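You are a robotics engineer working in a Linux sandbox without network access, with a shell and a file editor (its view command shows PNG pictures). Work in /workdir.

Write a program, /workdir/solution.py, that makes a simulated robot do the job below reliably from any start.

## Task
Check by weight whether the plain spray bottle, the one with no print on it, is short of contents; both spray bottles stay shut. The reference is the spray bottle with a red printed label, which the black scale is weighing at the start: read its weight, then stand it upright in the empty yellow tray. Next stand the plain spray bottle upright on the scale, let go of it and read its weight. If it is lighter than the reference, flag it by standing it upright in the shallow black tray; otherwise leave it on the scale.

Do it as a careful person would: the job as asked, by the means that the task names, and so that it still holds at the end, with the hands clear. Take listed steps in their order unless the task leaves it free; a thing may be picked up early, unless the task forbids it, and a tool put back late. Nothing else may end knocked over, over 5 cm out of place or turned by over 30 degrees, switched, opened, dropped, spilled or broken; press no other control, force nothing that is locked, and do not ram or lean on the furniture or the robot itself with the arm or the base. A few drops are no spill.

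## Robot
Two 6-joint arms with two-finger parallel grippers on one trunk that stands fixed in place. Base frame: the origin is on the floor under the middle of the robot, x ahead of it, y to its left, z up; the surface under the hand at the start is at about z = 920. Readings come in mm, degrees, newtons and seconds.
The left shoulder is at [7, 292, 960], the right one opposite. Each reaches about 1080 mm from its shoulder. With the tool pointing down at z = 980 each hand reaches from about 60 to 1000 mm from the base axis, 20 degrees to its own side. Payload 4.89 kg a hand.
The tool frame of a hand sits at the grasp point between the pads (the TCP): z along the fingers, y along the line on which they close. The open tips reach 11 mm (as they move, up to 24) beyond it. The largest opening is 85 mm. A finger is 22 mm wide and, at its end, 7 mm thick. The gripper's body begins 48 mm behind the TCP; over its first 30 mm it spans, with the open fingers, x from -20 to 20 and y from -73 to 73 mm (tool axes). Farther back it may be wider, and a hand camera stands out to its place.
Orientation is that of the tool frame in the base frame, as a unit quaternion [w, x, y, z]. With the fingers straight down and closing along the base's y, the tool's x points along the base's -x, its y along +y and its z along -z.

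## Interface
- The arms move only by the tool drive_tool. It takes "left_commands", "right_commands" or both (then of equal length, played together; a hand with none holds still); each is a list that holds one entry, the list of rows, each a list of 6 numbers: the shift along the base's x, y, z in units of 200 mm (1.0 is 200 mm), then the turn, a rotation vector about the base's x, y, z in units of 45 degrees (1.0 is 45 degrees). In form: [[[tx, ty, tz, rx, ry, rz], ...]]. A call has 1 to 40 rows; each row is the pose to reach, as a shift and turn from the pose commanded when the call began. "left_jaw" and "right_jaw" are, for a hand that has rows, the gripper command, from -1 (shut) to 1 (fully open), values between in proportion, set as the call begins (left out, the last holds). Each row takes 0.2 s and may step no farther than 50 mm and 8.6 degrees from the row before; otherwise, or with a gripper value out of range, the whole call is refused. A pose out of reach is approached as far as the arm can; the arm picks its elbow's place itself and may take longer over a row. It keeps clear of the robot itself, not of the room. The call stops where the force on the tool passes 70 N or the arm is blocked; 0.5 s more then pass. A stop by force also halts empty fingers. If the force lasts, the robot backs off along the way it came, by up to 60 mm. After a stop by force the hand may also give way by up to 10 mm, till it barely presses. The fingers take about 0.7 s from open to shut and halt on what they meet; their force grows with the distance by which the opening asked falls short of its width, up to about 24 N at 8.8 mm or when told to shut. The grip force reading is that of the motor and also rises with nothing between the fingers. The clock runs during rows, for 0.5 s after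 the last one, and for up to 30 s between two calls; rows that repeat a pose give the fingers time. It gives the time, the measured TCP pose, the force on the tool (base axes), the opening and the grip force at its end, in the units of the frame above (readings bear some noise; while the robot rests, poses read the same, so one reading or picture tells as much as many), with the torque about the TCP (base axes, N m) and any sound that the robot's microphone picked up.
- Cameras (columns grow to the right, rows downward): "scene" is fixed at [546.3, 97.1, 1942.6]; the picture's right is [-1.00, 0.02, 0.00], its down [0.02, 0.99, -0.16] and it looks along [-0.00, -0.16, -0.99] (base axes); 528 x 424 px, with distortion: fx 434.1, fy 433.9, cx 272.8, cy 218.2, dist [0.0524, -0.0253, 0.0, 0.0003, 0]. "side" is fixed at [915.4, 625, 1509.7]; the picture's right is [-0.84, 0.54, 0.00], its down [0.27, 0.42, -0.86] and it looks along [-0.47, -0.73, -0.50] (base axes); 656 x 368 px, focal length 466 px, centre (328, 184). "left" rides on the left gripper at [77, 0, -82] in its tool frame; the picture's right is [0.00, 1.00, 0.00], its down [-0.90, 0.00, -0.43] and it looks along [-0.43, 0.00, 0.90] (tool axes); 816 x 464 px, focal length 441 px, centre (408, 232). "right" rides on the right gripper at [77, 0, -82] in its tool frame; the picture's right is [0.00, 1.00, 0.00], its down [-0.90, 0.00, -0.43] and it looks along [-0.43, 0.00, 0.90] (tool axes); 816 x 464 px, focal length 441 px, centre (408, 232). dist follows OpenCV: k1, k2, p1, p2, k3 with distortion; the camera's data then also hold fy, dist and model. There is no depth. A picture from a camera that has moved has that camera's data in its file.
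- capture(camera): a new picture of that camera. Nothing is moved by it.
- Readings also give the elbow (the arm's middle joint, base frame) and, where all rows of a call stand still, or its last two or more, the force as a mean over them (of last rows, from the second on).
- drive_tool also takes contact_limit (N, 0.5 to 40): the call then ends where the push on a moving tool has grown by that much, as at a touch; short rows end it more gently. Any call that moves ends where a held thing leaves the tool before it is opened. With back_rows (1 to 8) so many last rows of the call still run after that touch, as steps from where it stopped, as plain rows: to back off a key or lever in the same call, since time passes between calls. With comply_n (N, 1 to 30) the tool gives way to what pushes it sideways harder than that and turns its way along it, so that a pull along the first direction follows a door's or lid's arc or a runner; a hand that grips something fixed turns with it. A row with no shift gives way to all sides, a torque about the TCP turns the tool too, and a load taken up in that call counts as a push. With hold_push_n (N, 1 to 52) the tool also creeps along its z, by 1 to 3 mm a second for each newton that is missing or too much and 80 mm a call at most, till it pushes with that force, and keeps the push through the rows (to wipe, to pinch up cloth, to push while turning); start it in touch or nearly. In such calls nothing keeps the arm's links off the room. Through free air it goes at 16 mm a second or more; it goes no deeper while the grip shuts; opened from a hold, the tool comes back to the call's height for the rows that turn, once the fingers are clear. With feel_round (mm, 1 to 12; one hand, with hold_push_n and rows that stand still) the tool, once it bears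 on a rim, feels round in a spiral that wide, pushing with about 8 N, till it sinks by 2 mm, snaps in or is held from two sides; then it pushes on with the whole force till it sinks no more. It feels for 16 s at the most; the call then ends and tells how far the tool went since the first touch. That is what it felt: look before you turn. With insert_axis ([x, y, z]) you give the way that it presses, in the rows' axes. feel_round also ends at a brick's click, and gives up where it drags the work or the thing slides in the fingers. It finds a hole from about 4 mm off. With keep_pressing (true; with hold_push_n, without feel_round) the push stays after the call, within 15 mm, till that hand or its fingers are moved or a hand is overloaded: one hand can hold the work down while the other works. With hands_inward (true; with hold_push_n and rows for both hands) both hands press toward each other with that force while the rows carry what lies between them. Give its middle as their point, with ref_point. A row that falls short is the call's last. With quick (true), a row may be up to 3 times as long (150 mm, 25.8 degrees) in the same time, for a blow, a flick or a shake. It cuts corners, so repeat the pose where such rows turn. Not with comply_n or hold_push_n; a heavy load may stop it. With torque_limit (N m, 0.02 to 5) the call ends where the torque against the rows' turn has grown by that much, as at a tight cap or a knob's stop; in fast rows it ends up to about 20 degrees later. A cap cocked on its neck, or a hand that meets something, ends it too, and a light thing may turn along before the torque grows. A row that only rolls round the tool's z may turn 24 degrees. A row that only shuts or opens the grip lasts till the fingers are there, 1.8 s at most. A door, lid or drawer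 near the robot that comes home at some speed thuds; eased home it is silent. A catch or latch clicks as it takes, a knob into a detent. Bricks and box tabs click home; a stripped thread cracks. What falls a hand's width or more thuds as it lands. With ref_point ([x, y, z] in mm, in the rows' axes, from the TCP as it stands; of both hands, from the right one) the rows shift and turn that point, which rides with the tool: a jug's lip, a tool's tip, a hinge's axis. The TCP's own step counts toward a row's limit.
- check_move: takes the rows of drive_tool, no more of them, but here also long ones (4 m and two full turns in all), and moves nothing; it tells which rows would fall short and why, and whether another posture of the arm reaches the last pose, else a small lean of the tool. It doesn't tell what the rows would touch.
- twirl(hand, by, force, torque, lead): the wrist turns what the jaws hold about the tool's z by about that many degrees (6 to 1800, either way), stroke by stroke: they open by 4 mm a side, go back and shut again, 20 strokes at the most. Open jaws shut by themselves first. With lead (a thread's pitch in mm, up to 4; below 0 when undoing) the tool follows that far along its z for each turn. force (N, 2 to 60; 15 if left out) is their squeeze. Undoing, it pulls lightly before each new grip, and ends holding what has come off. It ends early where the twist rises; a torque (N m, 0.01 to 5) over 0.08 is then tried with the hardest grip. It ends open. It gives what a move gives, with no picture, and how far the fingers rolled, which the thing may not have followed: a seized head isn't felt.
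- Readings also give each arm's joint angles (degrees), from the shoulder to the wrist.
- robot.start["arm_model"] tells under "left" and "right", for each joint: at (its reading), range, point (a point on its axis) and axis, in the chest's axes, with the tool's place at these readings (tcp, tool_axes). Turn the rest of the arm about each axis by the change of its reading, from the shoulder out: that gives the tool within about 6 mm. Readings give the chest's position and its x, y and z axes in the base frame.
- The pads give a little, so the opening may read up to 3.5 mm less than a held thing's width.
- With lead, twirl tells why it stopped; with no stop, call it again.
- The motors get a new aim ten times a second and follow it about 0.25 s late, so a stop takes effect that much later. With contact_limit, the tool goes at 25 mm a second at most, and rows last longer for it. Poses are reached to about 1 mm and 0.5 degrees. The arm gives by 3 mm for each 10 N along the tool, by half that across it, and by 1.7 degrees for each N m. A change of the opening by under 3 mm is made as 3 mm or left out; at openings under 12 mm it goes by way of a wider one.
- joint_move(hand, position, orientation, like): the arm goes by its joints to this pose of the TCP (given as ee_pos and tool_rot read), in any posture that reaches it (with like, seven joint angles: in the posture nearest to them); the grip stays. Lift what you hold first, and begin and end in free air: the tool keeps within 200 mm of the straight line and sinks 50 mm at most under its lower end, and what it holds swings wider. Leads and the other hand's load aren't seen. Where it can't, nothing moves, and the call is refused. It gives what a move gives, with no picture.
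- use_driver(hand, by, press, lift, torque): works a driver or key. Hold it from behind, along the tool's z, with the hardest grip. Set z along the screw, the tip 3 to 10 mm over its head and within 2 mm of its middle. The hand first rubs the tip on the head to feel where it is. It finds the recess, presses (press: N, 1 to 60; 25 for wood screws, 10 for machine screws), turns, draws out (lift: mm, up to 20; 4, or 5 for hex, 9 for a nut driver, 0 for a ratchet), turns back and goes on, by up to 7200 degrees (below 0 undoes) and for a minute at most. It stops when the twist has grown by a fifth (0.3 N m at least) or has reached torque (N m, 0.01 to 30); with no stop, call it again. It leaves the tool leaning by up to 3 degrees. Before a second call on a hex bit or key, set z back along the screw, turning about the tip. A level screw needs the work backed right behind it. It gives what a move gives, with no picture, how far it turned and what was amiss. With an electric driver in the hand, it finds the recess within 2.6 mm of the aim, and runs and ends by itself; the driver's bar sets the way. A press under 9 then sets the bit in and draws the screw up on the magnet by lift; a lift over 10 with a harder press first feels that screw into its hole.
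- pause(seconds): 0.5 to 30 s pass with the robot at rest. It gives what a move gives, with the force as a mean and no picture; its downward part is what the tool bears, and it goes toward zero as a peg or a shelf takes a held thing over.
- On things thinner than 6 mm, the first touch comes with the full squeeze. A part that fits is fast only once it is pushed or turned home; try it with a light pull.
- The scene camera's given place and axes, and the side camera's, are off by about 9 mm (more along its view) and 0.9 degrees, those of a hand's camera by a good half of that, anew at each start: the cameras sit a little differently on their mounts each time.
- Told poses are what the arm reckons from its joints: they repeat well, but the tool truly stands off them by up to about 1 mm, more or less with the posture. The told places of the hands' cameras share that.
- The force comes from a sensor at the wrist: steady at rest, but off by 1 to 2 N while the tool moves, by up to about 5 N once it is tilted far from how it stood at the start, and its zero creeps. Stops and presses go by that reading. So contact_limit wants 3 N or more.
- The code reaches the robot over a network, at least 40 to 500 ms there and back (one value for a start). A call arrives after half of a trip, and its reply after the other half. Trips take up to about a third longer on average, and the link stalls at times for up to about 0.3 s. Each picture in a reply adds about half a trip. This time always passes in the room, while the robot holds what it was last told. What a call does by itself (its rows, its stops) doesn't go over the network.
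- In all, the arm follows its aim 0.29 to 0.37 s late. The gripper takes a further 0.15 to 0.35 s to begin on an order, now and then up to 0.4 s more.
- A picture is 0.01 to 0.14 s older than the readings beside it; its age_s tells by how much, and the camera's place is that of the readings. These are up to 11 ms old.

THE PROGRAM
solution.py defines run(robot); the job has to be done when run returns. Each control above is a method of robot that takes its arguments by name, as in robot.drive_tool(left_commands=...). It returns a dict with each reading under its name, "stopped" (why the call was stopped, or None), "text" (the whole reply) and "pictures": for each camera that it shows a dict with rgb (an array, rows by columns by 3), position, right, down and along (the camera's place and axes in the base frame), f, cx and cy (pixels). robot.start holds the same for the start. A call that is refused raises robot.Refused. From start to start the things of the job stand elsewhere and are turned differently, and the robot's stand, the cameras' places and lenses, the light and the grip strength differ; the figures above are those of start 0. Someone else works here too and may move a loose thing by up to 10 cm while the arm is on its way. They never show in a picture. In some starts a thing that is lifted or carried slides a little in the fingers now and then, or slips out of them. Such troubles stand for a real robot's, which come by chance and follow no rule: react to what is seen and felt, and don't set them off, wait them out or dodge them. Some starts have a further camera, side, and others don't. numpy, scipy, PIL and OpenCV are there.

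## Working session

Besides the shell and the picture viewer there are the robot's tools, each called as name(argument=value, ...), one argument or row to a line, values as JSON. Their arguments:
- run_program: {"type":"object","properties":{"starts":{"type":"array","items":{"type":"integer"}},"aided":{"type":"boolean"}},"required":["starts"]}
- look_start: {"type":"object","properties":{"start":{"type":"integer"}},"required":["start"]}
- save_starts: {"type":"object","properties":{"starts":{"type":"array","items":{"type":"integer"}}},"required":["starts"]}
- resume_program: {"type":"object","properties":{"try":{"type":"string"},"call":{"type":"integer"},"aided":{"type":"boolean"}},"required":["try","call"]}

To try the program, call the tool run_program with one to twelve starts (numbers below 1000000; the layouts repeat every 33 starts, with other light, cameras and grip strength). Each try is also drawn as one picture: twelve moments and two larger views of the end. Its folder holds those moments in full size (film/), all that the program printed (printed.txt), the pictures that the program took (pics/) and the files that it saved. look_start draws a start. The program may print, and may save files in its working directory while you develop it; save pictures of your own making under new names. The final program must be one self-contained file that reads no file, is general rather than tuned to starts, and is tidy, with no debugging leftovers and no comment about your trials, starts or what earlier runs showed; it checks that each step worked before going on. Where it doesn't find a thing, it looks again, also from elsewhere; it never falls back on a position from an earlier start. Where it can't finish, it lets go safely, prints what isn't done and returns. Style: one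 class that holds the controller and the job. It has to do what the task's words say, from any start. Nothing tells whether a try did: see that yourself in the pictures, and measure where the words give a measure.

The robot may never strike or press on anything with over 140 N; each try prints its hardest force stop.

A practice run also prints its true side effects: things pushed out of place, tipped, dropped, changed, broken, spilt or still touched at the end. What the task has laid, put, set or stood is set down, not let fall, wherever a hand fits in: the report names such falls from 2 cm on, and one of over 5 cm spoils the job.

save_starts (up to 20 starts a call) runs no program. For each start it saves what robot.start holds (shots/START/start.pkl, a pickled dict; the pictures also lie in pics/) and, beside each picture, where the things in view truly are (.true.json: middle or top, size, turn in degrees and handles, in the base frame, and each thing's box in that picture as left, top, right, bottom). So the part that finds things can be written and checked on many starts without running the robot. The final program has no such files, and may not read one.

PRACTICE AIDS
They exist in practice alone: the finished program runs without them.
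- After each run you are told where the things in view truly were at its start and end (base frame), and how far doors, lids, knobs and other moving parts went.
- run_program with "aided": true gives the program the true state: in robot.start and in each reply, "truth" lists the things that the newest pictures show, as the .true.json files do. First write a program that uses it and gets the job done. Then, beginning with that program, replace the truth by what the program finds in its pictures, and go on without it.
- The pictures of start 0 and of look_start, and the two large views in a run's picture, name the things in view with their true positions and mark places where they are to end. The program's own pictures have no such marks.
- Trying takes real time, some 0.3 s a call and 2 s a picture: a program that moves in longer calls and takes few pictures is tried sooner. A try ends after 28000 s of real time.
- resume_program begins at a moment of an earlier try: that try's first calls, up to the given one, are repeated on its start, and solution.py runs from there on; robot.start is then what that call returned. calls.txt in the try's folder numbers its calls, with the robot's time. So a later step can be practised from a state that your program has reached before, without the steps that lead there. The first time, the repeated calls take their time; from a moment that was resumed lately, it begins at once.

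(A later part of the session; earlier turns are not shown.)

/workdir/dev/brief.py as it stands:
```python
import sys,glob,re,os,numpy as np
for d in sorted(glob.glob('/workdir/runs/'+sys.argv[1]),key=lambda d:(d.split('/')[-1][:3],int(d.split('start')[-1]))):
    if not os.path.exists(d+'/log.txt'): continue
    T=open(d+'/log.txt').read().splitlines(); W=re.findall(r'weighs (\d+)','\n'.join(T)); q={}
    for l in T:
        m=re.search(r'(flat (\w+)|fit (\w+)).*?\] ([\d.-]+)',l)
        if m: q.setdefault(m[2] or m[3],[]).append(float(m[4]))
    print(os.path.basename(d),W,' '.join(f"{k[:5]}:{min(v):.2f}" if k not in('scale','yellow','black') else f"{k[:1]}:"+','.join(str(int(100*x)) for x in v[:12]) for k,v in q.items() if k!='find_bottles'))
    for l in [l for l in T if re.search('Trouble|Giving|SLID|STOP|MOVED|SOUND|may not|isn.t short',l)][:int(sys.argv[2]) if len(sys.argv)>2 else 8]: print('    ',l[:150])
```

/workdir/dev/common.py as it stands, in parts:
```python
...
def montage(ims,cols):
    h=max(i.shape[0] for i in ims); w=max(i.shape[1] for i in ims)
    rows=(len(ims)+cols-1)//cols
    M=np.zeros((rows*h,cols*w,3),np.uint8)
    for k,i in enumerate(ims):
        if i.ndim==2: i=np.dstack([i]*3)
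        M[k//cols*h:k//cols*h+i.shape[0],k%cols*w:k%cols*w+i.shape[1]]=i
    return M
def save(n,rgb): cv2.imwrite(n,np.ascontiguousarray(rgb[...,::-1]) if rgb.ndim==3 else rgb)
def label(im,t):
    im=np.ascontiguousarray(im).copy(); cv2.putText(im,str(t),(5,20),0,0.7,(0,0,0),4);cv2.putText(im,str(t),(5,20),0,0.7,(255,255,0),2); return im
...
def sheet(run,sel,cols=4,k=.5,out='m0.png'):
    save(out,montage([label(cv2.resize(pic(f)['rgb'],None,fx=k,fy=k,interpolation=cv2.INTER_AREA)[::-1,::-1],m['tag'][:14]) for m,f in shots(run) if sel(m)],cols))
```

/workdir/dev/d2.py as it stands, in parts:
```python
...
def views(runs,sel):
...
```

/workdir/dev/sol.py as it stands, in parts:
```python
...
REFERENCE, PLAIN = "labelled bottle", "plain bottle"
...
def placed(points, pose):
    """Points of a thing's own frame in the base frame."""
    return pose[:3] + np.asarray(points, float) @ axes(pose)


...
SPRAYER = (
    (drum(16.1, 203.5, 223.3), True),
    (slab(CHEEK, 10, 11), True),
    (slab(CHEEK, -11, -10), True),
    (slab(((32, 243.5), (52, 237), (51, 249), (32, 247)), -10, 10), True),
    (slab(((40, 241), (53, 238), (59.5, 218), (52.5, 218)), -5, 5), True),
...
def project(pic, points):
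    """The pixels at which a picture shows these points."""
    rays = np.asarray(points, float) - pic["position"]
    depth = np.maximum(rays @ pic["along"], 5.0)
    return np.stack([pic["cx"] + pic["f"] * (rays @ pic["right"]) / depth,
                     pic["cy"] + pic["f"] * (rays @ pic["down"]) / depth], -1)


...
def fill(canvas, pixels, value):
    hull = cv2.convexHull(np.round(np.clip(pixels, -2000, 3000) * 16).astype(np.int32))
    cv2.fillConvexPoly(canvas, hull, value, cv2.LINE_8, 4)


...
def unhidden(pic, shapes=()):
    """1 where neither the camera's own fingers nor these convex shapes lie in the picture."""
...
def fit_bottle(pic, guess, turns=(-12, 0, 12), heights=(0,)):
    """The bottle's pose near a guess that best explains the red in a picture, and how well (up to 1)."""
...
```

run_program(
  starts=[10,11,12,13,14,15,18,19,20,54],
  aided=true,
)

```text
start 10: the program ran to its end; ended at 169 s after 129 calls; force stops 0; side effects: none; picture: runs/013_start10/film.png
truly, at the start (base frame, mm): labelled spray bottle middle [608.0, -226.0, 1049.0], turned -92.0 degrees; finished parts tray top [568.0, 225.0, 925.0], turned -108.0 degrees; plain spray bottle middle [833.0, -34.0, 1034.0], turned -98.0 degrees; bench scale pan top [608.0, -230.0, 939.0], turned -90.0 degrees; draining tray top [602.0, -27.0, 925.0], turned 163.0 degrees; spray head middle [609.0, -203.0, 1083.0], turned -92.0 degrees; labelled spray bottle trigger middle [610.0, -179.0, 1184.0], turned to -0.0 degrees (shut 0.0, open 20.0); finished parts tray middle [568.0, 225.0, 933.0], turned -108.0 degrees; stained paper towel middle [599.0, 162.0, 923.0], its own corners [[466.0, 304.0, 923.0], [463.0, 25.0, 923.0], [731.0, 20.0, 923.0],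 [735.0, 299.0, 923.0]], 100% lying open; bench scale tare button middle [503.0, -284.0, 941.0], slid to -0.0 (shut 0.0, open 2.0); silicone mat middle [618.0, 203.0, 921.0], its own corners [[470.0, 443.0, 921.0], [454.0, -27.0, 921.0], [766.0, -37.0, 921.0], [782.0, 432.0, 921.0]], 100% lying open; bench scale middle [590.0, -230.0, 930.0], turned -90.0 degrees; draining tray middle [602.0, -27.0, 932.0], turned 163.0 degrees; long paper towel middle [620.0, -281.0, 923.0], its own corners [[488.0, -43.0, 923.0], [468.0, -507.0, 923.0], [753.0, -518.0, 923.0], [773.0, -57.0, 923.0]], 100% lying open; silicone mat middle [616.0, -284.0, 921.0], its own corners [[471.0, -29.0, 921.0], [453.0, -527.0, 921.0], [761.0, -537.0, 921.0], [779.0, -41.0, 921.0]], 100% lying open; plain spray bottle trigger middle [839.0, 10.0, 1169.0], turned to -0.0 degrees (shut 0.0, open 20.0)
truly, at the end (base frame, mm): labelled spray bottle middle [563.0, 233.0, 1037.0], turned -40.0 degrees; finished parts tray top [569.0, 223.0, 925.0], turned -108.0 degrees; plain spray bottle middle [599.0, -30.0, 1037.0], turned -72.0 degrees; bench scale pan top [607.0, -229.0, 939.0], turned -90.0 degrees; draining tray top [602.0, -27.0, 925.0], turned 163.0 degrees; plain spray bottle trigger middle [585.0, 13.0, 1172.0], turned to -0.0 degrees (shut 0.0, open 20.0); spray head middle [592.0, -8.0, 1071.0], turned -72.0 degrees; labelled spray bottle trigger middle [528.0, 262.0, 1172.0], turned to -0.0 degrees (shut 0.0, open 20.0); spray head middle [545.0, 248.0, 1071.0], turned -40.0 degrees
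truly, parts that move: labelled spray bottle trigger turns from 0 (shut) to 20 (open) degrees: -0 at the start, -0 to -0 on the way, -0 at the end; bench scale tare button slides from 0 (shut) to 2 (open) mm: -0 at the start, -0 to -0 on the way, -0 at the end; plain spray bottle trigger turns from 0 (shut) to 20 (open) degrees: -0 at the start, -0 to -0 on the way, -0 at the end; wrapped printer hood turns from 0 (shut) to 84 (open) degrees: -0 at the start, -0 to -0 on the way, -0 at the end; wrapped printer arm key slides from 0 (shut) to 2 (open) mm: -0 at the start, -0 to -0 on the way, -0 at the end; wrapped printer confirm key slides from 0 (shut) to 2 (open) mm: -0 at the start, -0 to -0 on the way, -0 at the end; wrapped printer print key slides from 0 (shut) to 2 (open) mm: -0 at the start, -0 to -0 on the way, -0 at the end

start 11: the program ran to its end; ended at 205 s after 132 calls; force stops 0; side effects: none; picture: runs/013_start11/film.png
truly, at the start (base frame, mm): labelled spray bottle middle [557.0, -226.0, 1049.0], turned -91.0 degrees; finished parts tray top [573.0, 233.0, 925.0], turned 116.0 degrees; plain spray bottle middle [783.0, -34.0, 1034.0], turned -98.0 degrees; bench scale pan top [558.0, -229.0, 939.0], turned -90.0 degrees; draining tray top [610.0, -9.0, 925.0], turned 171.0 degrees; spray head middle [558.0, -203.0, 1083.0], turned -91.0 degrees; labelled spray bottle trigger middle [558.0, -179.0, 1184.0], turned to -0.0 degrees (shut 0.0, open 20.0); bench scale middle [540.0, -230.0, 930.0], turned -90.0 degrees; bench scale tare button middle [454.0, -284.0, 941.0], slid to -0.0 (shut 0.0, open 2.0); long paper towel middle [570.0, -281.0, 923.0], its own corners [[438.0, -43.0, 923.0], [418.0, -507.0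, 923.0], [703.0, -517.0, 923.0], [722.0, -57.0, 923.0]], 100% lying open; silicone mat middle [566.0, -284.0, 921.0], its own corners [[421.0, -29.0, 921.0], [403.0, -527.0, 921.0], [711.0, -537.0, 921.0], [728.0, -41.0, 921.0]], 100% lying open; wrapped printer print key middle [723.0, -334.0, 993.0], slid to -0.0 (shut 0.0, open 2.0); wrapped printer arm key middle [726.0, -355.0, 993.0], slid to -0.0 (shut 0.0, open 2.0); wrapped printer confirm key middle [728.0, -375.0, 993.0], slid to -0.0 (shut 0.0, open 2.0); spray head middle [786.0, -12.0, 1068.0], turned -98.0 degrees; wrapped printer hood middle [841.0, -252.0, 1316.0], turned to -0.0 degrees (shut 0.0, open 84.0)
truly, at the end (base frame, mm): labelled spray bottle middle [566.0, 244.0, 1037.0], turned -38.0 degrees; finished parts tray top [575.0, 230.0, 925.0], turned 116.0 degrees; plain spray bottle middle [602.0, -11.0, 1037.0], turned -68.0 degrees; bench scale pan top [558.0, -229.0, 939.0], turned -90.0 degrees; draining tray top [609.0, -9.0, 925.0], turned 171.0 degrees; plain spray bottle trigger middle [585.0, 31.0, 1172.0], turned to -0.0 degrees (shut 0.0, open 20.0); spray head middle [594.0, 10.0, 1071.0], turned -68.0 degrees; labelled spray bottle trigger middle [530.0, 271.0, 1172.0], turned to -0.0 degrees (shut 0.0, open 20.0); spray head middle [548.0, 257.0, 1071.0], turned -38.0 degrees
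truly, parts that move: labelled spray bottle trigger turns from 0 (shut) to 20 (open) degrees: -0 at the start, -0 to -0 on the way, -0 at the end; bench scale tare button slides from 0 (shut) to 2 (open) mm: -0 at the start, -0 to -0 on the way, -0 at the end; wrapped printer print key slides from 0 (shut) to 2 (open) mm: -0 at the start, -0 to -0 on the way, -0 at the end; wrapped printer arm key slides from 0 (shut) to 2 (open) mm: -0 at the start, -0 to -0 on the way, -0 at the end; wrapped printer confirm key slides from 0 (shut) to 2 (open) mm: -0 at the start, -0 to -0 on the way, -0 at the end; wrapped printer hood turns from 0 (shut) to 84 (open) degrees: -0 at the start, -0 to -0 on the way, -0 at the end; plain spray bottle trigger turns from 0 (shut) to 20 (open) degrees: -0 at the start, -0 to -0 on the way, -0 at the end

start 12: the program ran to its end; ended at 181 s after 129 calls; force stops 0; side effects: none; picture: runs/013_start12/film.png
truly, at the start (base frame, mm): labelled spray bottle middle [558.0, -226.0, 1049.0], turned -94.0 degrees; finished parts tray top [498.0, 219.0, 925.0], turned 53.0 degrees; plain spray bottle middle [783.0, -34.0, 1034.0], turned -98.0 degrees; bench scale pan top [558.0, -230.0, 939.0], turned -90.0 degrees; draining tray top [518.0, -29.0, 925.0], turned -99.0 degrees; spray head middle [560.0, -203.0, 1083.0], turned -94.0 degrees; labelled spray bottle trigger middle [561.0, -179.0, 1184.0], turned to -0.0 degrees (shut 0.0, open 20.0); wrapped printer print key middle [723.0, -334.0, 993.0], slid to -0.0 (shut 0.0, open 2.0); wrapped printer arm key middle [726.0, -355.0, 993.0], slid to -0.0 (shut 0.0, open 2.0); wrapped printer confirm key middle [728.0, -375.0, 993.0], slid to -0.0 (shut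 0.0, open 2.0); long paper towel middle [570.0, -281.0, 923.0], its own corners [[438.0, -44.0, 923.0], [418.0, -507.0, 923.0], [702.0, -518.0, 923.0], [722.0, -57.0, 923.0]], 100% lying open; silicone mat middle [566.0, -284.0, 921.0], its own corners [[421.0, -30.0, 921.0], [403.0, -527.0, 921.0], [711.0, -537.0, 921.0], [729.0, -41.0, 921.0]], 100% lying open; bench scale middle [540.0, -230.0, 930.0], turned -90.0 degrees; bench scale tare button middle [454.0, -284.0, 941.0], slid to -0.0 (shut 0.0, open 2.0); wrapped printer hood middle [841.0, -252.0, 1316.0], turned to -0.0 degrees (shut 0.0, open 84.0); creased paper towel middle [574.0, -463.0, 928.0], its own corners [[470.0, -397.0, 923.0], [529.0, -580.0, 929.0], [679.0, -526.0, 923.0], [622.0, -350.0, 930.0]], 95% lying open
truly, at the end (base frame, mm): labelled spray bottle middle [492.0, 223.0, 1037.0], turned -36.0 degrees; finished parts tray top [498.0, 217.0, 925.0], turned 54.0 degrees; plain spray bottle middle [515.0, -35.0, 1037.0], turned -66.0 degrees; bench scale pan top [558.0, -230.0, 939.0], turned -90.0 degrees; draining tray top [518.0, -28.0, 925.0], turned -99.0 degrees; plain spray bottle trigger middle [497.0, 6.0, 1172.0], turned to -0.0 degrees (shut 0.0, open 20.0); spray head middle [506.0, -14.0, 1071.0], turned -66.0 degrees; labelled spray bottle trigger middle [455.0, 249.0, 1172.0], turned to -0.0 degrees (shut 0.0, open 20.0); spray head middle [473.0, 236.0, 1071.0], turned -36.0 degrees
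truly, parts that move: labelled spray bottle trigger turns from 0 (shut) to 20 (open) degrees: -0 at the start, -0 to -0 on the way, -0 at the end; wrapped printer print key slides from 0 (shut) to 2 (open) mm: -0 at the start, -0 to -0 on the way, -0 at the end; wrapped printer arm key slides from 0 (shut) to 2 (open) mm: -0 at the start, -0 to -0 on the way, -0 at the end; wrapped printer confirm key slides from 0 (shut) to 2 (open) mm: -0 at the start, -0 to -0 on the way, -0 at the end; bench scale tare button slides from 0 (shut) to 2 (open) mm: -0 at the start, -0 to -0 on the way, -0 at the end; wrapped printer hood turns from 0 (shut) to 84 (open) degrees: -0 at the start, -0 to -0 on the way, -0 at the end; plain spray bottle trigger turns from 0 (shut) to 20 (open) degrees: -0 at the start, -0 to -0 on the way, -0 at the end

start 13: the program ran to its end; ended at 228 s after 127 calls; force stops 0; side effects: none; picture: runs/013_start13/film.png
truly, at the start (base frame, mm): labelled spray bottle middle [608.0, -277.0, 1049.0], turned -90.0 degrees; finished parts tray top [662.0, 114.0, 925.0], turned 87.0 degrees; plain spray bottle middle [833.0, -84.0, 1034.0], turned -98.0 degrees; bench scale pan top [608.0, -280.0, 939.0], turned -90.0 degrees; draining tray top [571.0, -80.0, 925.0], turned -96.0 degrees; spray head middle [608.0, -254.0, 1083.0], turned -90.0 degrees; labelled spray bottle trigger middle [608.0, -230.0, 1184.0], turned to -0.0 degrees (shut 0.0, open 20.0); bench scale tare button middle [504.0, -335.0, 941.0], slid to -0.0 (shut 0.0, open 2.0); bench scale middle [590.0, -280.0, 930.0], turned -90.0 degrees; long paper towel middle [620.0, -331.0, 923.0], its own corners [[488.0, -94.0, 923.0], [468.0, -557.0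, 923.0], [753.0, -568.0, 923.0], [773.0, -106.0, 923.0]], 100% lying open; silicone mat middle [616.0, -334.0, 921.0], its own corners [[471.0, -79.0, 921.0], [453.0, -577.0, 921.0], [761.0, -588.0, 921.0], [779.0, -90.0, 921.0]], 100% lying open; draining tray middle [571.0, -80.0, 932.0], turned -96.0 degrees; stained paper towel middle [604.0, 105.0, 924.0], its own corners [[485.0, 253.0, 923.0], [462.0, -25.0, 923.0], [731.0, -38.0, 923.0], [746.0, 230.0, 923.0]], 100% lying open; wrapped printer print key middle [773.0, -384.0, 993.0], slid to -0.0 (shut 0.0, open 2.0); wrapped printer arm key middle [776.0, -405.0, 993.0], slid to -0.0 (shut 0.0, open 2.0); silicone mat middle [618.0, 153.0, 921.0], its own corners [[470.0, 393.0, 921.0], [454.0, -77.0, 921.0], [766.0, -87.0, 921.0], [782.0, 382.0, 921.0]], 100% lying open
truly, at the end (base frame, mm): labelled spray bottle middle [663.0, 112.0, 1037.0], turned -63.0 degrees; finished parts tray top [663.0, 112.0, 925.0], turned 87.0 degrees; plain spray bottle middle [570.0, -81.0, 1037.0], turned -74.0 degrees; bench scale pan top [608.0, -280.0, 939.0], turned -90.0 degrees; draining tray top [571.0, -81.0, 925.0], turned -96.0 degrees; plain spray bottle trigger middle [558.0, -38.0, 1172.0], turned to -0.0 degrees (shut 0.0, open 20.0); spray head middle [564.0, -59.0, 1071.0], turned -74.0 degrees; labelled spray bottle trigger middle [643.0, 152.0, 1172.0], turned to -0.0 degrees (shut 0.0, open 20.0); spray head middle [653.0, 132.0, 1071.0], turned -63.0 degrees
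truly, parts that move: labelled spray bottle trigger turns from 0 (shut) to 20 (open) degrees: -0 at the start, -0 to -0 on the way, -0 at the end; bench scale tare button slides from 0 (shut) to 2 (open) mm: -0 at the start, -0 to -0 on the way, -0 at the end; wrapped printer print key slides from 0 (shut) to 2 (open) mm: -0 at the start, -0 to -0 on the way, -0 at the end; wrapped printer arm key slides from 0 (shut) to 2 (open) mm: -0 at the start, -0 to -0 on the way, -0 at the end; wrapped printer confirm key slides from 0 (shut) to 2 (open) mm: -0 at the start, -0 to -0 on the way, -0 at the end; wrapped printer hood turns from 0 (shut) to 84 (open) degrees: -0 at the start, -0 to -0 on the way, -0 at the end; plain spray bottle trigger turns from 0 (shut) to 20 (open) degrees: -0 at the start, -0 to -0 on the way, -0 at the end

start 14: the program ran to its end; ended at 180 s after 127 calls; force stops 0; side effects: none; picture: runs/013_start14/film.png
truly, at the start (base frame, mm): labelled spray bottle middle [608.0, -274.0, 1049.0], turned -90.0 degrees; finished parts tray top [622.0, 179.0, 925.0], turned 123.0 degrees; plain spray bottle middle [833.0, -84.0, 1034.0], turned -98.0 degrees; draining tray top [643.0, -65.0, 925.0], turned -94.0 degrees; spray head middle [608.0, -251.0, 1083.0], turned -90.0 degrees; labelled spray bottle trigger middle [608.0, -227.0, 1184.0], turned to -0.0 degrees (shut 0.0, open 20.0); bench scale tare button middle [504.0, -334.0, 941.0], slid to -0.0 (shut 0.0, open 2.0); bench scale middle [590.0, -280.0, 930.0], turned -90.0 degrees; long paper towel middle [620.0, -331.0, 923.0], its own corners [[488.0, -93.0, 923.0], [468.0, -557.0, 923.0], [753.0, -568.0, 923.0], [773.0, -107.0, 923.0]], 100%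 lying open; silicone mat middle [616.0, -334.0, 921.0], its own corners [[471.0, -79.0, 921.0], [454.0, -578.0, 921.0], [761.0, -587.0, 921.0], [779.0, -91.0, 921.0]], 100% lying open; stained paper towel middle [601.0, 109.0, 923.0], its own corners [[475.0, 257.0, 923.0], [460.0, -23.0, 923.0], [726.0, -38.0, 926.0], [745.0, 240.0, 923.0]], 100% lying open; finished parts tray middle [622.0, 179.0, 933.0], turned 123.0 degrees; silicone mat middle [618.0, 153.0, 921.0], its own corners [[470.0, 393.0, 921.0], [454.0, -76.0, 921.0], [766.0, -87.0, 921.0], [782.0, 382.0, 921.0]], 100% lying open; wrapped printer print key middle [773.0, -384.0, 993.0], slid to -0.0 (shut 0.0, open 2.0); creased paper towel middle [625.0, -513.0, 928.0], its own corners [[520.0, -447.0, 923.0], [580.0, -631.0, 929.0], [730.0, -576.0, 923.0], [672.0, -399.0, 930.0]], 96% lying open; wrapped printer arm key middle [776.0, -404.0, 993.0], slid to -0.0 (shut 0.0, open 2.0)
truly, at the end (base frame, mm): labelled spray bottle middle [622.0, 174.0, 1037.0], turned -52.0 degrees; finished parts tray top [622.0, 179.0, 925.0], turned 123.0 degrees; plain spray bottle middle [643.0, -68.0, 1037.0], turned -76.0 degrees; bench scale pan top [608.0, -280.0, 939.0], turned -90.0 degrees; draining tray top [644.0, -66.0, 925.0], turned -94.0 degrees; plain spray bottle trigger middle [632.0, -25.0, 1172.0], turned to -0.0 degrees (shut 0.0, open 20.0); labelled spray bottle trigger middle [595.0, 209.0, 1172.0], turned to -0.0 degrees (shut 0.0, open 20.0); spray head middle [608.0, 192.0, 1071.0], turned -52.0 degrees; spray head middle [638.0, -46.0, 1071.0], turned -76.0 degrees
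truly, parts that move: labelled spray bottle trigger turns from 0 (shut) to 20 (open) degrees: -0 at the start, -0 to -0 on the way, -0 at the end; bench scale tare button slides from 0 (shut) to 2 (open) mm: -0 at the start, -0 to -0 on the way, -0 at the end; wrapped printer print key slides from 0 (shut) to 2 (open) mm: -0 at the start, -0 to -0 on the way, -0 at the end; wrapped printer arm key slides from 0 (shut) to 2 (open) mm: -0 at the start, -0 to -0 on the way, -0 at the end; wrapped printer confirm key slides from 0 (shut) to 2 (open) mm: -0 at the start, -0 to -0 on the way, -0 at the end; wrapped printer hood turns from 0 (shut) to 84 (open) degrees: -0 at the start, -0 to -0 on the way, -0 at the end; plain spray bottle trigger turns from 0 (shut) to 20 (open) degrees: -0 at the start, -0 to -0 on the way, -0 at the end

start 15: the program ran to its end; ended at 32 s after 23 calls; force stops 0; side effects: none; picture: runs/013_start15/film.png
truly, at the start (base frame, mm): labelled spray bottle middle [608.0, -326.0, 1049.0], turned -92.0 degrees; finished parts tray top [544.0, 181.0, 925.0], turned 131.0 degrees; plain spray bottle middle [833.0, -134.0, 1034.0], turned -98.0 degrees; bench scale pan top [608.0, -330.0, 939.0], turned -90.0 degrees; draining tray top [558.0, -121.0, 925.0], turned 89.0 degrees; spray head middle [609.0, -303.0, 1083.0], turned -92.0 degrees; labelled spray bottle trigger middle [609.0, -279.0, 1184.0], turned to -0.0 degrees (shut 0.0, open 20.0); bench scale tare button middle [503.0, -384.0, 941.0], slid to -0.0 (shut 0.0, open 2.0); bench scale middle [590.0, -330.0, 930.0], turned -90.0 degrees; long paper towel middle [620.0, -381.0, 923.0], its own corners [[488.0, -143.0, 923.0], [468.0, -607.0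, 923.0], [753.0, -617.0, 923.0], [773.0, -157.0, 923.0]], 100% lying open; silicone mat middle [616.0, -384.0, 921.0], its own corners [[471.0, -129.0, 921.0], [454.0, -627.0, 921.0], [761.0, -637.0, 921.0], [779.0, -141.0, 921.0]], 100% lying open; wrapped printer print key middle [773.0, -434.0, 993.0], slid to -0.0 (shut 0.0, open 2.0); wrapped printer arm key middle [776.0, -455.0, 993.0], slid to -0.0 (shut 0.0, open 2.0); finished parts tray middle [544.0, 181.0, 933.0], turned 131.0 degrees; wrapped printer confirm key middle [778.0, -475.0, 993.0], slid to -0.0 (shut 0.0, open 2.0); creased paper towel middle [624.0, -562.0, 928.0], its own corners [[519.0, -497.0, 923.0], [580.0, -680.0, 928.0], [730.0, -625.0, 923.0], [671.0, -448.0, 926.0]], 96% lying open
truly, at the end (base frame, mm): labelled spray bottle middle [608.0, -326.0, 1049.0], turned -92.0 degrees; finished parts tray top [544.0, 181.0, 925.0], turned 131.0 degrees; plain spray bottle middle [833.0, -134.0, 1034.0], turned -98.0 degrees; bench scale pan top [608.0, -330.0, 939.0], turned -90.0 degrees; draining tray top [558.0, -121.0, 925.0], turned 89.0 degrees; finished parts tray middle [544.0, 181.0, 933.0], turned 131.0 degrees; silicone mat middle [618.0, 103.0, 921.0], its own corners [[471.0, 343.0, 921.0], [454.0, -126.0, 921.0], [766.0, -137.0, 921.0], [782.0, 332.0, 921.0]], 100% lying open; stained paper towel middle [601.0, 59.0, 923.0], its own corners [[473.0, 205.0, 922.0], [460.0, -74.0, 923.0], [730.0, -87.0, 923.0], [743.0, 193.0, 923.0]], 100% lying open; plain spray bottle trigger middle [839.0, -90.0, 1169.0], turned to -0.0 degrees (shut 0.0, open 20.0)
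truly, parts that move: labelled spray bottle trigger turns from 0 (shut) to 20 (open) degrees: -0 at the start, -0 to -0 on the way, -0 at the end; bench scale tare button slides from 0 (shut) to 2 (open) mm: -0 at the start, -0 to -0 on the way, -0 at the end; wrapped printer print key slides from 0 (shut) to 2 (open) mm: -0 at the start, -0 to -0 on the way, -0 at the end; wrapped printer arm key slides from 0 (shut) to 2 (open) mm: -0 at the start, -0 to -0 on the way, -0 at the end; wrapped printer confirm key slides from 0 (shut) to 2 (open) mm: -0 at the start, -0 to -0 on the way, -0 at the end; wrapped printer hood turns from 0 (shut) to 84 (open) degrees: -0 at the start, -0 to -0 on the way, -0 at the end; plain spray bottle trigger turns from 0 (shut) to 20 (open) degrees: -0 at the start, -0 to -0 on the way, -0 at the end

start 18: the program ran to its end; ended at 182 s after 126 calls; force stops 0; side effects: none; picture: runs/013_start18/film.png
truly, at the start (base frame, mm): labelled spray bottle middle [558.0, -228.0, 1049.0], turned -90.0 degrees; finished parts tray top [573.0, 216.0, 925.0], turned 160.0 degrees; plain spray bottle middle [783.0, -34.0, 1034.0], turned -98.0 degrees; draining tray top [612.0, -11.0, 925.0], turned -8.0 degrees; spray head middle [558.0, -205.0, 1083.0], turned -90.0 degrees; labelled spray bottle trigger middle [558.0, -181.0, 1184.0], turned to -0.0 degrees (shut 0.0, open 20.0); finished parts tray middle [573.0, 216.0, 933.0], turned 160.0 degrees; stained paper towel middle [554.0, 161.0, 924.0], its own corners [[441.0, 312.0, 929.0], [412.0, 33.0, 923.0], [682.0, 20.0, 922.0], [692.0, 290.0, 923.0]], 100% lying open; silicone mat middle [568.0, 203.0, 921.0], its own corners [[420.0, 443.0,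 921.0], [404.0, -26.0, 921.0], [716.0, -37.0, 921.0], [732.0, 432.0, 921.0]], 100% lying open; plain spray bottle trigger middle [789.0, 10.0, 1169.0], turned to -0.0 degrees (shut 0.0, open 20.0); spray head middle [786.0, -12.0, 1068.0], turned -98.0 degrees; bench scale tare button middle [454.0, -285.0, 941.0], slid to -0.0 (shut 0.0, open 2.0); draining tray middle [612.0, -11.0, 932.0], turned -8.0 degrees; bench scale middle [540.0, -230.0, 930.0], turned -90.0 degrees; long paper towel middle [570.0, -282.0, 923.0], its own corners [[438.0, -44.0, 923.0], [418.0, -508.0, 923.0], [703.0, -519.0, 923.0], [722.0, -57.0, 923.0]], 100% lying open; silicone mat middle [566.0, -284.0, 921.0], its own corners [[421.0, -29.0, 921.0], [404.0, -527.0, 921.0], [711.0, -538.0, 921.0], [728.0, -42.0, 921.0]], 100% lying open
truly, at the end (base frame, mm): labelled spray bottle middle [569.0, 214.0, 1037.0], turned -46.0 degrees; finished parts tray top [573.0, 216.0, 925.0], turned 160.0 degrees; plain spray bottle middle [607.0, -17.0, 1037.0], turned -71.0 degrees; bench scale pan top [558.0, -230.0, 939.0], turned -90.0 degrees; draining tray top [612.0, -11.0, 925.0], turned -8.0 degrees; plain spray bottle trigger middle [593.0, 26.0, 1172.0], turned to -0.0 degrees (shut 0.0, open 20.0); spray head middle [600.0, 5.0, 1071.0], turned -71.0 degrees; spray head middle [554.0, 230.0, 1071.0], turned -46.0 degrees; labelled spray bottle trigger middle [538.0, 246.0, 1172.0], turned to -0.0 degrees (shut 0.0, open 20.0)
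truly, parts that move: labelled spray bottle trigger turns from 0 (shut) to 20 (open) degrees: -0 at the start, -0 to -0 on the way, -0 at the end; plain spray bottle trigger turns from 0 (shut) to 20 (open) degrees: -0 at the start, -0 to -0 on the way, -0 at the end; bench scale tare button slides from 0 (shut) to 2 (open) mm: -0 at the start, -0 to -0 on the way, -0 at the end; wrapped printer print key slides from 0 (shut) to 2 (open) mm: -0 at the start, -0 to -0 on the way, -0 at the end; wrapped printer hood turns from 0 (shut) to 84 (open) degrees: -0 at the start, -0 to -0 on the way, -0 at the end; wrapped printer arm key slides from 0 (shut) to 2 (open) mm: -0 at the start, -0 to -0 on the way, -0 at the end; wrapped printer confirm key slides from 0 (shut) to 2 (open) mm: -0 at the start, -0 to -0 on the way, -0 at the end

start 19: the program ran to its end; ended at 187 s after 126 calls; force stops 0; side effects: none; picture: runs/013_start19/film.png
truly, at the start (base frame, mm): labelled spray bottle middle [559.0, -174.0, 1049.0], turned -95.0 degrees; finished parts tray top [529.0, 305.0, 925.0], turned 30.0 degrees; plain spray bottle middle [783.0, 16.0, 1034.0], turned -98.0 degrees; bench scale pan top [558.0, -179.0, 939.0], turned -90.0 degrees; draining tray top [633.0, 21.0, 925.0], turned 93.0 degrees; spray head middle [561.0, -151.0, 1083.0], turned -95.0 degrees; labelled spray bottle trigger middle [563.0, -127.0, 1184.0], turned to -0.0 degrees (shut 0.0, open 20.0); stained paper towel middle [551.0, 210.0, 923.0], its own corners [[424.0, 357.0, 923.0], [409.0, 78.0, 923.0], [679.0, 64.0, 922.0], [693.0, 343.0, 923.0]], 100% lying open; silicone mat middle [568.0, 253.0, 921.0], its own corners [[420.0, 493.0, 921.0], [404.0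, 24.0, 921.0], [715.0, 13.0, 921.0], [732.0, 482.0, 921.0]], 100% lying open; finished parts tray middle [529.0, 305.0, 933.0], turned 30.0 degrees; plain spray bottle trigger middle [789.0, 60.0, 1169.0], turned to -0.0 degrees (shut 0.0, open 20.0); spray head middle [786.0, 38.0, 1068.0], turned -98.0 degrees; draining tray middle [633.0, 21.0, 932.0], turned 93.0 degrees; bench scale tare button middle [454.0, -234.0, 941.0], slid to -0.0 (shut 0.0, open 2.0); bench scale middle [540.0, -180.0, 930.0], turned -90.0 degrees; long paper towel middle [570.0, -231.0, 923.0], its own corners [[438.0, 7.0, 923.0], [418.0, -457.0, 923.0], [703.0, -467.0, 923.0], [722.0, -6.0, 922.0]], 100% lying open
truly, at the end (base frame, mm): labelled spray bottle middle [533.0, 307.0, 1037.0], turned -30.0 degrees; finished parts tray top [530.0, 305.0, 925.0], turned 30.0 degrees; plain spray bottle middle [634.0, 19.0, 1037.0], turned -71.0 degrees; bench scale pan top [558.0, -179.0, 939.0], turned -90.0 degrees; draining tray top [633.0, 21.0, 925.0], turned 93.0 degrees; plain spray bottle trigger middle [620.0, 61.0, 1172.0], turned to -0.0 degrees (shut 0.0, open 20.0); spray head middle [627.0, 40.0, 1071.0], turned -71.0 degrees; spray head middle [513.0, 318.0, 1071.0], turned -30.0 degrees; labelled spray bottle trigger middle [494.0, 329.0, 1172.0], turned to -0.0 degrees (shut 0.0, open 20.0)
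truly, parts that move: labelled spray bottle trigger turns from 0 (shut) to 20 (open) degrees: -0 at the start, -0 to -0 on the way, -0 at the end; plain spray bottle trigger turns from 0 (shut) to 20 (open) degrees: -0 at the start, -0 to -0 on the way, -0 at the end; bench scale tare button slides from 0 (shut) to 2 (open) mm: -0 at the start, -0 to -0 on the way, -0 at the end; wrapped printer hood turns from 0 (shut) to 84 (open) degrees: -0 at the start, -0 to -0 on the way, -0 at the end; wrapped printer print key slides from 0 (shut) to 2 (open) mm: -0 at the start, -0 to -0 on the way, -0 at the end; wrapped printer arm key slides from 0 (shut) to 2 (open) mm: -0 at the start, -0 to -0 on the way, -0 at the end; wrapped printer confirm key slides from 0 (shut) to 2 (open) mm: -0 at the start, -0 to -0 on the way, -0 at the end

start 20: the program ran to its end; ended at 192 s after 126 calls; force stops 0; side effects: none; picture: runs/013_start20/film.png
truly, at the start (base frame, mm): labelled spray bottle middle [607.0, -176.0, 1049.0], turned -91.0 degrees; finished parts tray top [525.0, 291.0, 925.0], turned -10.0 degrees; plain spray bottle middle [833.0, 16.0, 1034.0], turned -98.0 degrees; bench scale pan top [608.0, -180.0, 939.0], turned -90.0 degrees; draining tray top [614.0, 35.0, 925.0], turned 140.0 degrees; spray head middle [607.0, -153.0, 1083.0], turned -91.0 degrees; labelled spray bottle trigger middle [608.0, -129.0, 1184.0], turned to -0.0 degrees (shut 0.0, open 20.0); bench scale tare button middle [504.0, -234.0, 941.0], slid to -0.0 (shut 0.0, open 2.0); bench scale middle [590.0, -180.0, 930.0], turned -90.0 degrees; finished parts tray middle [525.0, 291.0, 933.0], turned -10.0 degrees; stained paper towel middle [598.0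, 217.0, 923.0], its own corners [[468.0, 360.0, 922.0], [460.0, 80.0, 923.0], [730.0, 74.0, 923.0], [735.0, 354.0, 923.0]], 100% lying open; long paper towel middle [620.0, -231.0, 923.0], its own corners [[488.0, 7.0, 923.0], [468.0, -457.0, 923.0], [753.0, -468.0, 923.0], [773.0, -7.0, 923.0]], 100% lying open; silicone mat middle [616.0, -234.0, 921.0], its own corners [[471.0, 21.0, 921.0], [454.0, -477.0, 921.0], [761.0, -488.0, 921.0], [779.0, 9.0, 921.0]], 100% lying open; draining tray middle [614.0, 35.0, 932.0], turned 140.0 degrees; silicone mat middle [618.0, 253.0, 921.0], its own corners [[470.0, 493.0, 921.0], [454.0, 24.0, 921.0], [766.0, 13.0, 921.0], [782.0, 482.0, 921.0]], 100% lying open; plain spray bottle trigger middle [839.0, 60.0, 1169.0], turned to -0.0 degrees (shut 0.0, open 20.0)
truly, at the end (base frame, mm): labelled spray bottle middle [522.0, 292.0, 1037.0], turned -30.0 degrees; finished parts tray top [528.0, 290.0, 925.0], turned -10.0 degrees; plain spray bottle middle [611.0, 36.0, 1037.0], turned -67.0 degrees; bench scale pan top [608.0, -180.0, 939.0], turned -90.0 degrees; draining tray top [614.0, 36.0, 925.0], turned 139.0 degrees; plain spray bottle trigger middle [593.0, 77.0, 1172.0], turned to -0.0 degrees (shut 0.0, open 20.0); spray head middle [602.0, 56.0, 1071.0], turned -67.0 degrees; labelled spray bottle trigger middle [483.0, 315.0, 1172.0], turned to -0.0 degrees (shut 0.0, open 20.0); spray head middle [503.0, 303.0, 1071.0], turned -30.0 degrees
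truly, parts that move: labelled spray bottle trigger turns from 0 (shut) to 20 (open) degrees: -0 at the start, -0 to -0 on the way, -0 at the end; bench scale tare button slides from 0 (shut) to 2 (open) mm: -0 at the start, -0 to -0 on the way, -0 at the end; plain spray bottle trigger turns from 0 (shut) to 20 (open) degrees: -0 at the start, -0 to -0 on the way, -0 at the end; wrapped printer print key slides from 0 (shut) to 2 (open) mm: -0 at the start, -0 to -0 on the way, -0 at the end; wrapped printer arm key slides from 0 (shut) to 2 (open) mm: -0 at the start, -0 to -0 on the way, -0 at the end; wrapped printer hood turns from 0 (shut) to 84 (open) degrees: -0 at the start, -0 to -0 on the way, -0 at the end; wrapped printer confirm key slides from 0 (shut) to 2 (open) mm: -0 at the start, -0 to -0 on the way, -0 at the end

start 54: the program ran to its end; ended at 184 s after 128 calls; force stops 0; side effects: none; picture: runs/013_start54/film.png
truly, at the start (base frame, mm): labelled spray bottle middle [559.0, -124.0, 1049.0], turned -90.0 degrees; finished parts tray top [510.0, 384.0, 925.0], turned 180.0 degrees; plain spray bottle middle [783.0, 66.0, 1034.0], turned -98.0 degrees; bench scale pan top [558.0, -129.0, 939.0], turned -90.0 degrees; draining tray top [529.0, 88.0, 925.0], turned 84.0 degrees; spray head middle [558.0, -101.0, 1083.0], turned -90.0 degrees; labelled spray bottle trigger middle [558.0, -77.0, 1184.0], turned to -0.0 degrees (shut 0.0, open 20.0); bench scale tare button middle [454.0, -183.0, 941.0], slid to -0.0 (shut 0.0, open 2.0); bench scale middle [540.0, -129.0, 930.0], turned -90.0 degrees; stained paper towel middle [552.0, 260.0, 923.0], its own corners [[425.0, 407.0, 922.0], [410.0, 127.0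, 923.0], [679.0, 113.0, 923.0], [694.0, 393.0, 923.0]], 100% lying open; draining tray middle [529.0, 88.0, 932.0], turned 84.0 degrees; plain spray bottle trigger middle [789.0, 110.0, 1169.0], turned to -0.0 degrees (shut 0.0, open 20.0); spray head middle [786.0, 88.0, 1068.0], turned -98.0 degrees; silicone mat middle [568.0, 303.0, 921.0], its own corners [[420.0, 543.0, 921.0], [404.0, 74.0, 921.0], [716.0, 63.0, 921.0], [732.0, 532.0, 921.0]], 100% lying open; finished parts tray middle [510.0, 384.0, 933.0], turned 180.0 degrees; long paper towel middle [570.0, -181.0, 924.0], its own corners [[438.0, 53.0, 923.0], [418.0, -406.0, 923.0], [702.0, -417.0, 923.0], [722.0, 44.0, 923.0]], 100% lying open
truly, at the end (base frame, mm): labelled spray bottle middle [512.0, 385.0, 1037.0], turned -20.0 degrees; finished parts tray top [511.0, 383.0, 925.0], turned 180.0 degrees; plain spray bottle middle [530.0, 89.0, 1037.0], turned -59.0 degrees; bench scale pan top [558.0, -129.0, 939.0], turned -90.0 degrees; draining tray top [529.0, 88.0, 925.0], turned 83.0 degrees; plain spray bottle trigger middle [507.0, 127.0, 1172.0], turned to -0.0 degrees (shut 0.0, open 20.0); spray head middle [518.0, 108.0, 1071.0], turned -59.0 degrees; labelled spray bottle trigger middle [470.0, 400.0, 1172.0], turned to -0.0 degrees (shut 0.0, open 20.0); spray head middle [491.0, 392.0, 1071.0], turned -20.0 degrees; draining tray middle [529.0, 88.0, 932.0], turned 83.0 degrees
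truly, parts that move: labelled spray bottle trigger turns from 0 (shut) to 20 (open) degrees: -0 at the start, -0 to -0 on the way, -0 at the end; bench scale tare button slides from 0 (shut) to 2 (open) mm: -0 at the start, -0 to -0 on the way, -0 at the end; plain spray bottle trigger turns from 0 (shut) to 20 (open) degrees: -0 at the start, -0 to -0 on the way, -0 at the end; wrapped printer hood turns from 0 (shut) to 84 (open) degrees: -0 at the start, -0 to -0 on the way, -0 at the end; wrapped printer print key slides from 0 (shut) to 2 (open) mm: -0 at the start, -0 to -0 on the way, -0 at the end; wrapped printer arm key slides from 0 (shut) to 2 (open) mm: -0 at the start, -0 to -0 on the way, -0 at the end; wrapped printer confirm key slides from 0 (shut) to 2 (open) mm: -0 at the start, -0 to -0 on the way, -0 at the end
```

```bash
cd /workdir/dev; python brief.py '013*' 4; python kin.py ../runs/013_* | awk '{printf "%s %s %s %s; ",$1,$2,$3,$4}'; echo; cut -c1-140 ../runs/013_start15/log.txt | head -24; python -c "
from common import *
sheet('../runs/013_start15', lambda m: m['cam']=='right', cols=3, k=.6)
"
```

```text
013_start10 ['650', '376'] s:82,88,87,92,76,90,88,89,93 y:94,98,96,97 b:97,89,92 appro:0.86 check:0.82 relea:0.88
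      33  42.0 SLID 9.79 tcp z 1193.0 [2.8, 4.3, -121.0] 3
      35  46.3 SLID 8.8 tcp z 1193.1 [1.9, 4.3, -121.1] 3
      40  52.8 SLID 9.69 tcp z 1159.3 [2.2, 5.0, -121.3] 3
013_start11 ['511', '238'] s:84,84,85,94,82,91,80,80,93 y:87,91,96,94 b:96,89,91 appro:0.76 check:0.68 relea:0.81
      32  49.1 SLID 4.59 tcp z 1192.1 [2.5, 4.9, -121.1] 3
      34  53.8 SLID 4.9 tcp z 1193.6 [2.4, 5.0, -121.6] 3
      41  63.7 SLID 4.38 tcp z 1159.9 [1.3, 5.4, -120.9] 3
      43  65.5 SLID 6.75 tcp z 1160.0 [0.8, 5.7, -121.0] 3
013_start12 ['650', '377'] s:76,87,87,85,78,86,83,84,91 y:93,96,92,93 b:94,91,91 appro:0.86 check:0.79 relea:0.88
      32  43.3 SLID 10.74 tcp z 1193.0 [1.3, 4.0, -121.0] 3
      34  47.5 SLID 9.3 tcp z 1193.0 [2.2, 3.4, -122.0] 3
      39  54.2 SLID 10.27 tcp z 1160.0 [1.9, 3.8, -122.0] 3
013_start13 ['511', '238'] s:80,93,93,92,85,94,86,86,92 y:86,96,96,96 b:93,93,89 appro:0.86 check:0.79 relea:0.87
013_start14 ['641', '368'] s:82,92,93,90,84,97,83,83,93 y:91,91,94,94 b:96,93,93 appro:0.85 check:0.77 relea:0.84
013_start15 [] s:84 y:89 b:94
      23  32.2 PRINT Giving up: the right hand doesn't reach [ 550.  184. 1330.]. Not done: reading the labelled bottle's weight; standing it in the yellow
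013_start18 ['511', '238'] s:82,88,88,91,86,87,85,85,91 y:90,97,93,94 b:94,91,91 appro:0.87 check:0.82 relea:0.87
013_start19 ['648', '375'] s:82,91,90,91,78,96,84,85,92 y:73,95,97,98 b:93,87,92 appro:0.85 check:0.85 relea:0.87
013_start20 ['643', '300'] s:84,90,89,95,73,95,84,83,91 y:89,94,93,93 b:91,85,92 appro:0.86 check:0.77 relea:0.88
013_start54 ['572', '365'] s:79,85,85,86,83,82,84,86,86 y:36,100,98,95,94 b:98,97,94 appro:0.88 check:0.89 relea:0.88
013_start10 [153. 7. 7.; 013_start11 [207. 1. 7.; 013_start12 [161. 1. 7.; 013_start13 [195. 7. 7.; 013_start14 [233. 8. 5.; 013_start15 [231. 1. 7.; 013_start18 [218. 1. 7.; 013_start19 [156. 7. 7.; 013_start20 [157. 7. 7.; 013_start54 [138. 1. 7.; 
  8   6.5 flat scale [587.0, -330.0, 938.0, -0.0] 0.84 [-3.0, 0.0]
  8   6.5 flat yellow tray [538.0, 180.0, 926.0, 131.0] 0.89 [-6.0, -1.0]
  8   6.5 flat black tray [553.0, -120.0, 926.0, 89.0] 0.94 None
 11  16.8 fit find_bottles [941.0, -91.0, 924.0, -2.0] 0.62 d 
 11  16.8 fit find_bottles [942.0, -91.0, 924.0, 295.0] 0.65 d 
 15  21.3 fit find_bottles [667.0, -296.0, 938.0, 148.0] 0.72 d 
 15  21.3 fit find_bottles [606.0, -323.0, 939.0, 89.0] 0.91 d 
 15  21.3 fit find_bottles [695.0, -305.0, 925.0, 295.0] 0.68 d 
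 17  23.9 fit find_bottles [620.0, -282.0, 941.0, 222.0] 0.6 d 
 17  23.9 fit find_bottles [606.0, -324.0, 939.0, 89.0] 0.9 d 
 23  32.2 PRINT Giving up: the right hand doesn't reach [ 550.  184. 1330.]. Not done: reading the labelled bottle's weight; standing it in 
 23  32.2 END [-4.2, 4.6, -0.2] [4.0, -0.6, -6.1] {'lab': [605.0, -330.0, 938.0, 90.0]}
```

View /workdir/dev/m0.png

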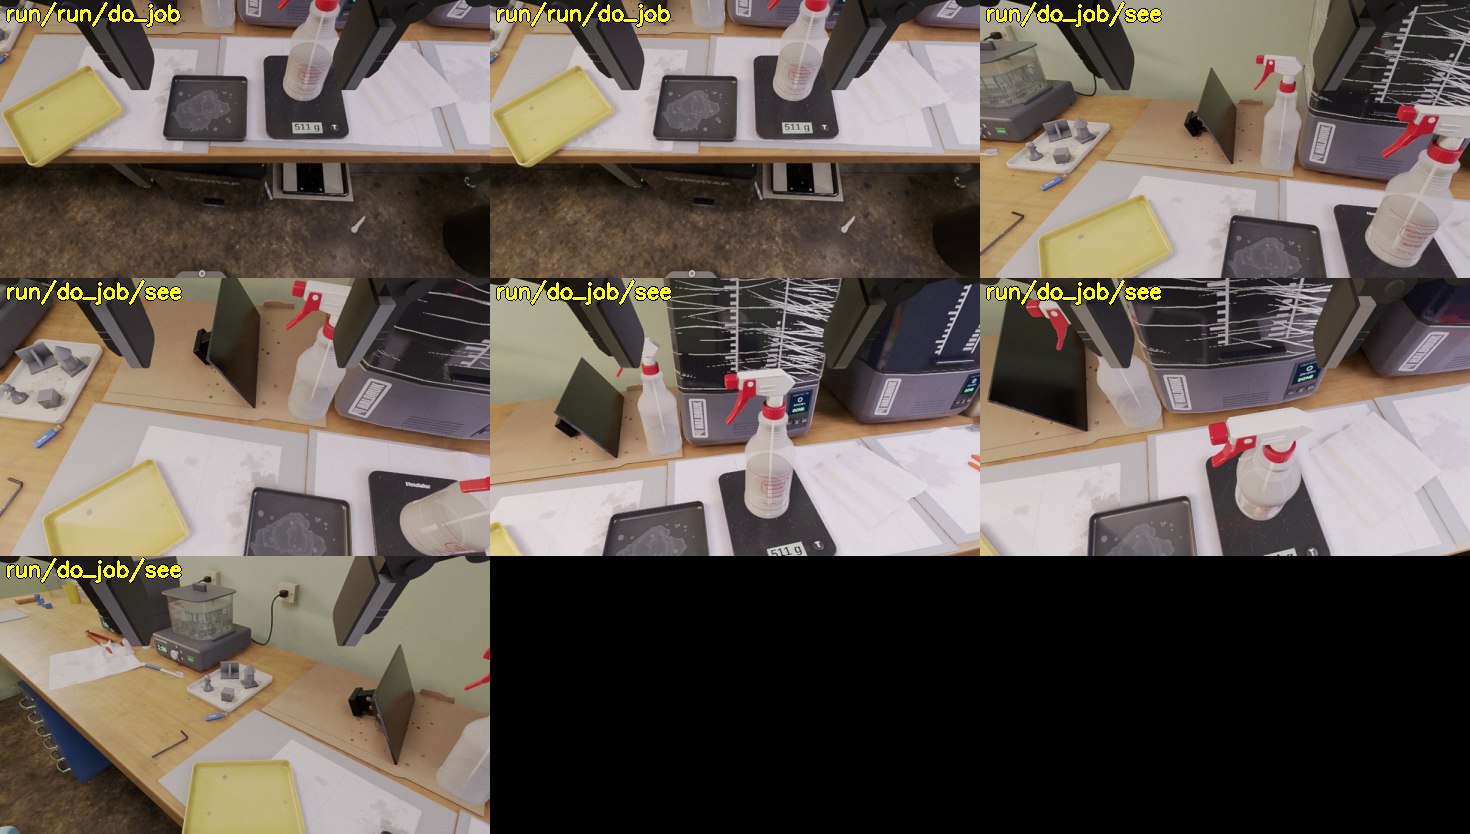

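```bash
cd /workdir/dev; grep -E " fit (app|che|rel)|END" ../runs/013_start11/log.txt | cut -c1-110 | head -14; tail -1 ../runs/013_start11/log.txt; cat > ov.py <<'E'
from d2 import *
from sol import *
def overlay(p,pose,z=1.):
    corners=[placed(part,pose) for part,_ in SPRAYER]; dr=np.zeros(p['grey'].shape,np.uint8)
    for k in np.argsort([-np.linalg.norm(c.mean(0)-p['position']) for c in corners]): fill(dr,project(p,corners[k]),int(SPRAYER[k][1]))
    im=p['rgb'].copy(); cv2.drawContours(im,cv2.findContours(dr,1,1)[0],-1,(0,255,0),1); cv2.drawContours(im,cv2.findContours(np.uint8(unhidden(p)),1,1)[0],-1,(0,255,255),1)
    return im
E
python - <<'E'
from ov import *
ims=[]
for r,m,p in views('013_start11',lambda m:m['cam']=='right' and 25<m['n']<34):
    g=m['bottles'][REFERENCE]; pose,q=fit_bottle(p,g,heights=(0,-12)); print(m['n'],m['tag'][-30:],round(q,2),(pose-g).round(1))
    ims.append(label(overlay(p,pose)[::-1,::-1][:330,100:650],f'{q:.2f}'))
save('m0.png',montage(ims,3))
E
```

```text
 24  38.5 fit approach [556.0, -225.0, 937.0, 86.0] 0.9 d [-1.2, -0.8, -2.0, -5.2]
 26  41.5 fit approach [557.0, -225.0, 937.0, 88.0] 0.87 d [1.2, -0.6, -2.0, 1.5]
 28  44.5 fit approach [559.0, -225.0, 939.0, 88.0] 0.79 d [1.9, 0.4, 0.5, 0.1]
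 30  47.2 fit check_hold [560.0, -226.0, 939.0, 88.0] 0.7 d [2.1, -0.8, 0.6, 0.9]
 32  49.1 fit check_hold [572.0, -229.0, 970.0, 99.0] 0.71 d [13.3, -4.0, -4.6, 11.8]
 34  53.8 fit check_hold [581.0, 248.0, 971.0, 153.0] 0.7 d [11.4, 9.0, -4.9, 13.3]
 39  62.0 fit check_hold [585.0, 248.0, 939.0, 160.0] 0.68 d [15.6, 12.1, -2.5, 19.9]
 41  63.7 fit check_hold [581.0, 247.0, 938.0, 155.0] 0.69 d [11.9, 10.5, -4.4, 15.0]
 43  65.5 fit check_hold [577.0, 246.0, 935.0, 151.0] 0.72 d [8.3, 9.6, -6.8, 10.7]
 47  71.9 fit release [567.0, 246.0, 928.0, 143.0] 0.82 d [-1.8, 9.9, 1.4, 3.1]
 49  73.3 fit release [568.0, 246.0, 927.0, 143.0] 0.87 d [0.3, -0.5, 0.9, 0.2]
 51  75.4 fit release [567.0, 245.0, 926.0, 145.0] 0.91 d [-0.4, -0.1, -0.9, 1.7]
 53  77.5 fit release [568.0, 246.0, 925.0, 146.0] 0.89 d [0.3, 0.6, -1.1, 0.6]
 62  94.2 fit approach [785.0, -35.0, 923.0, 85.0] 0.9 d [3.5, -2.0, -1.2, 1.6]
132 204.1 END [-4.4, 5.6, -1.0] [0.6, 1.2, -10.0] {'lab': [567.0, 248.0, 926.0, 142.0], 'pla': [596.0, -9.0, 926.0, 118.0]}
26 stand/pick/approach/close_look 0.86 [6.8 0.2 0.7 2.4]
28 stand/pick/approach/close_look 0.79 [1.9 0.4 0.5 0.1]
30 eck_hold/check_hold/close_look 0.7 [ 2.1 -0.8  0.6  0.9]
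32 eck_hold/check_hold/close_look 0.71 [13.3 -4.  -4.6 11.8]
```

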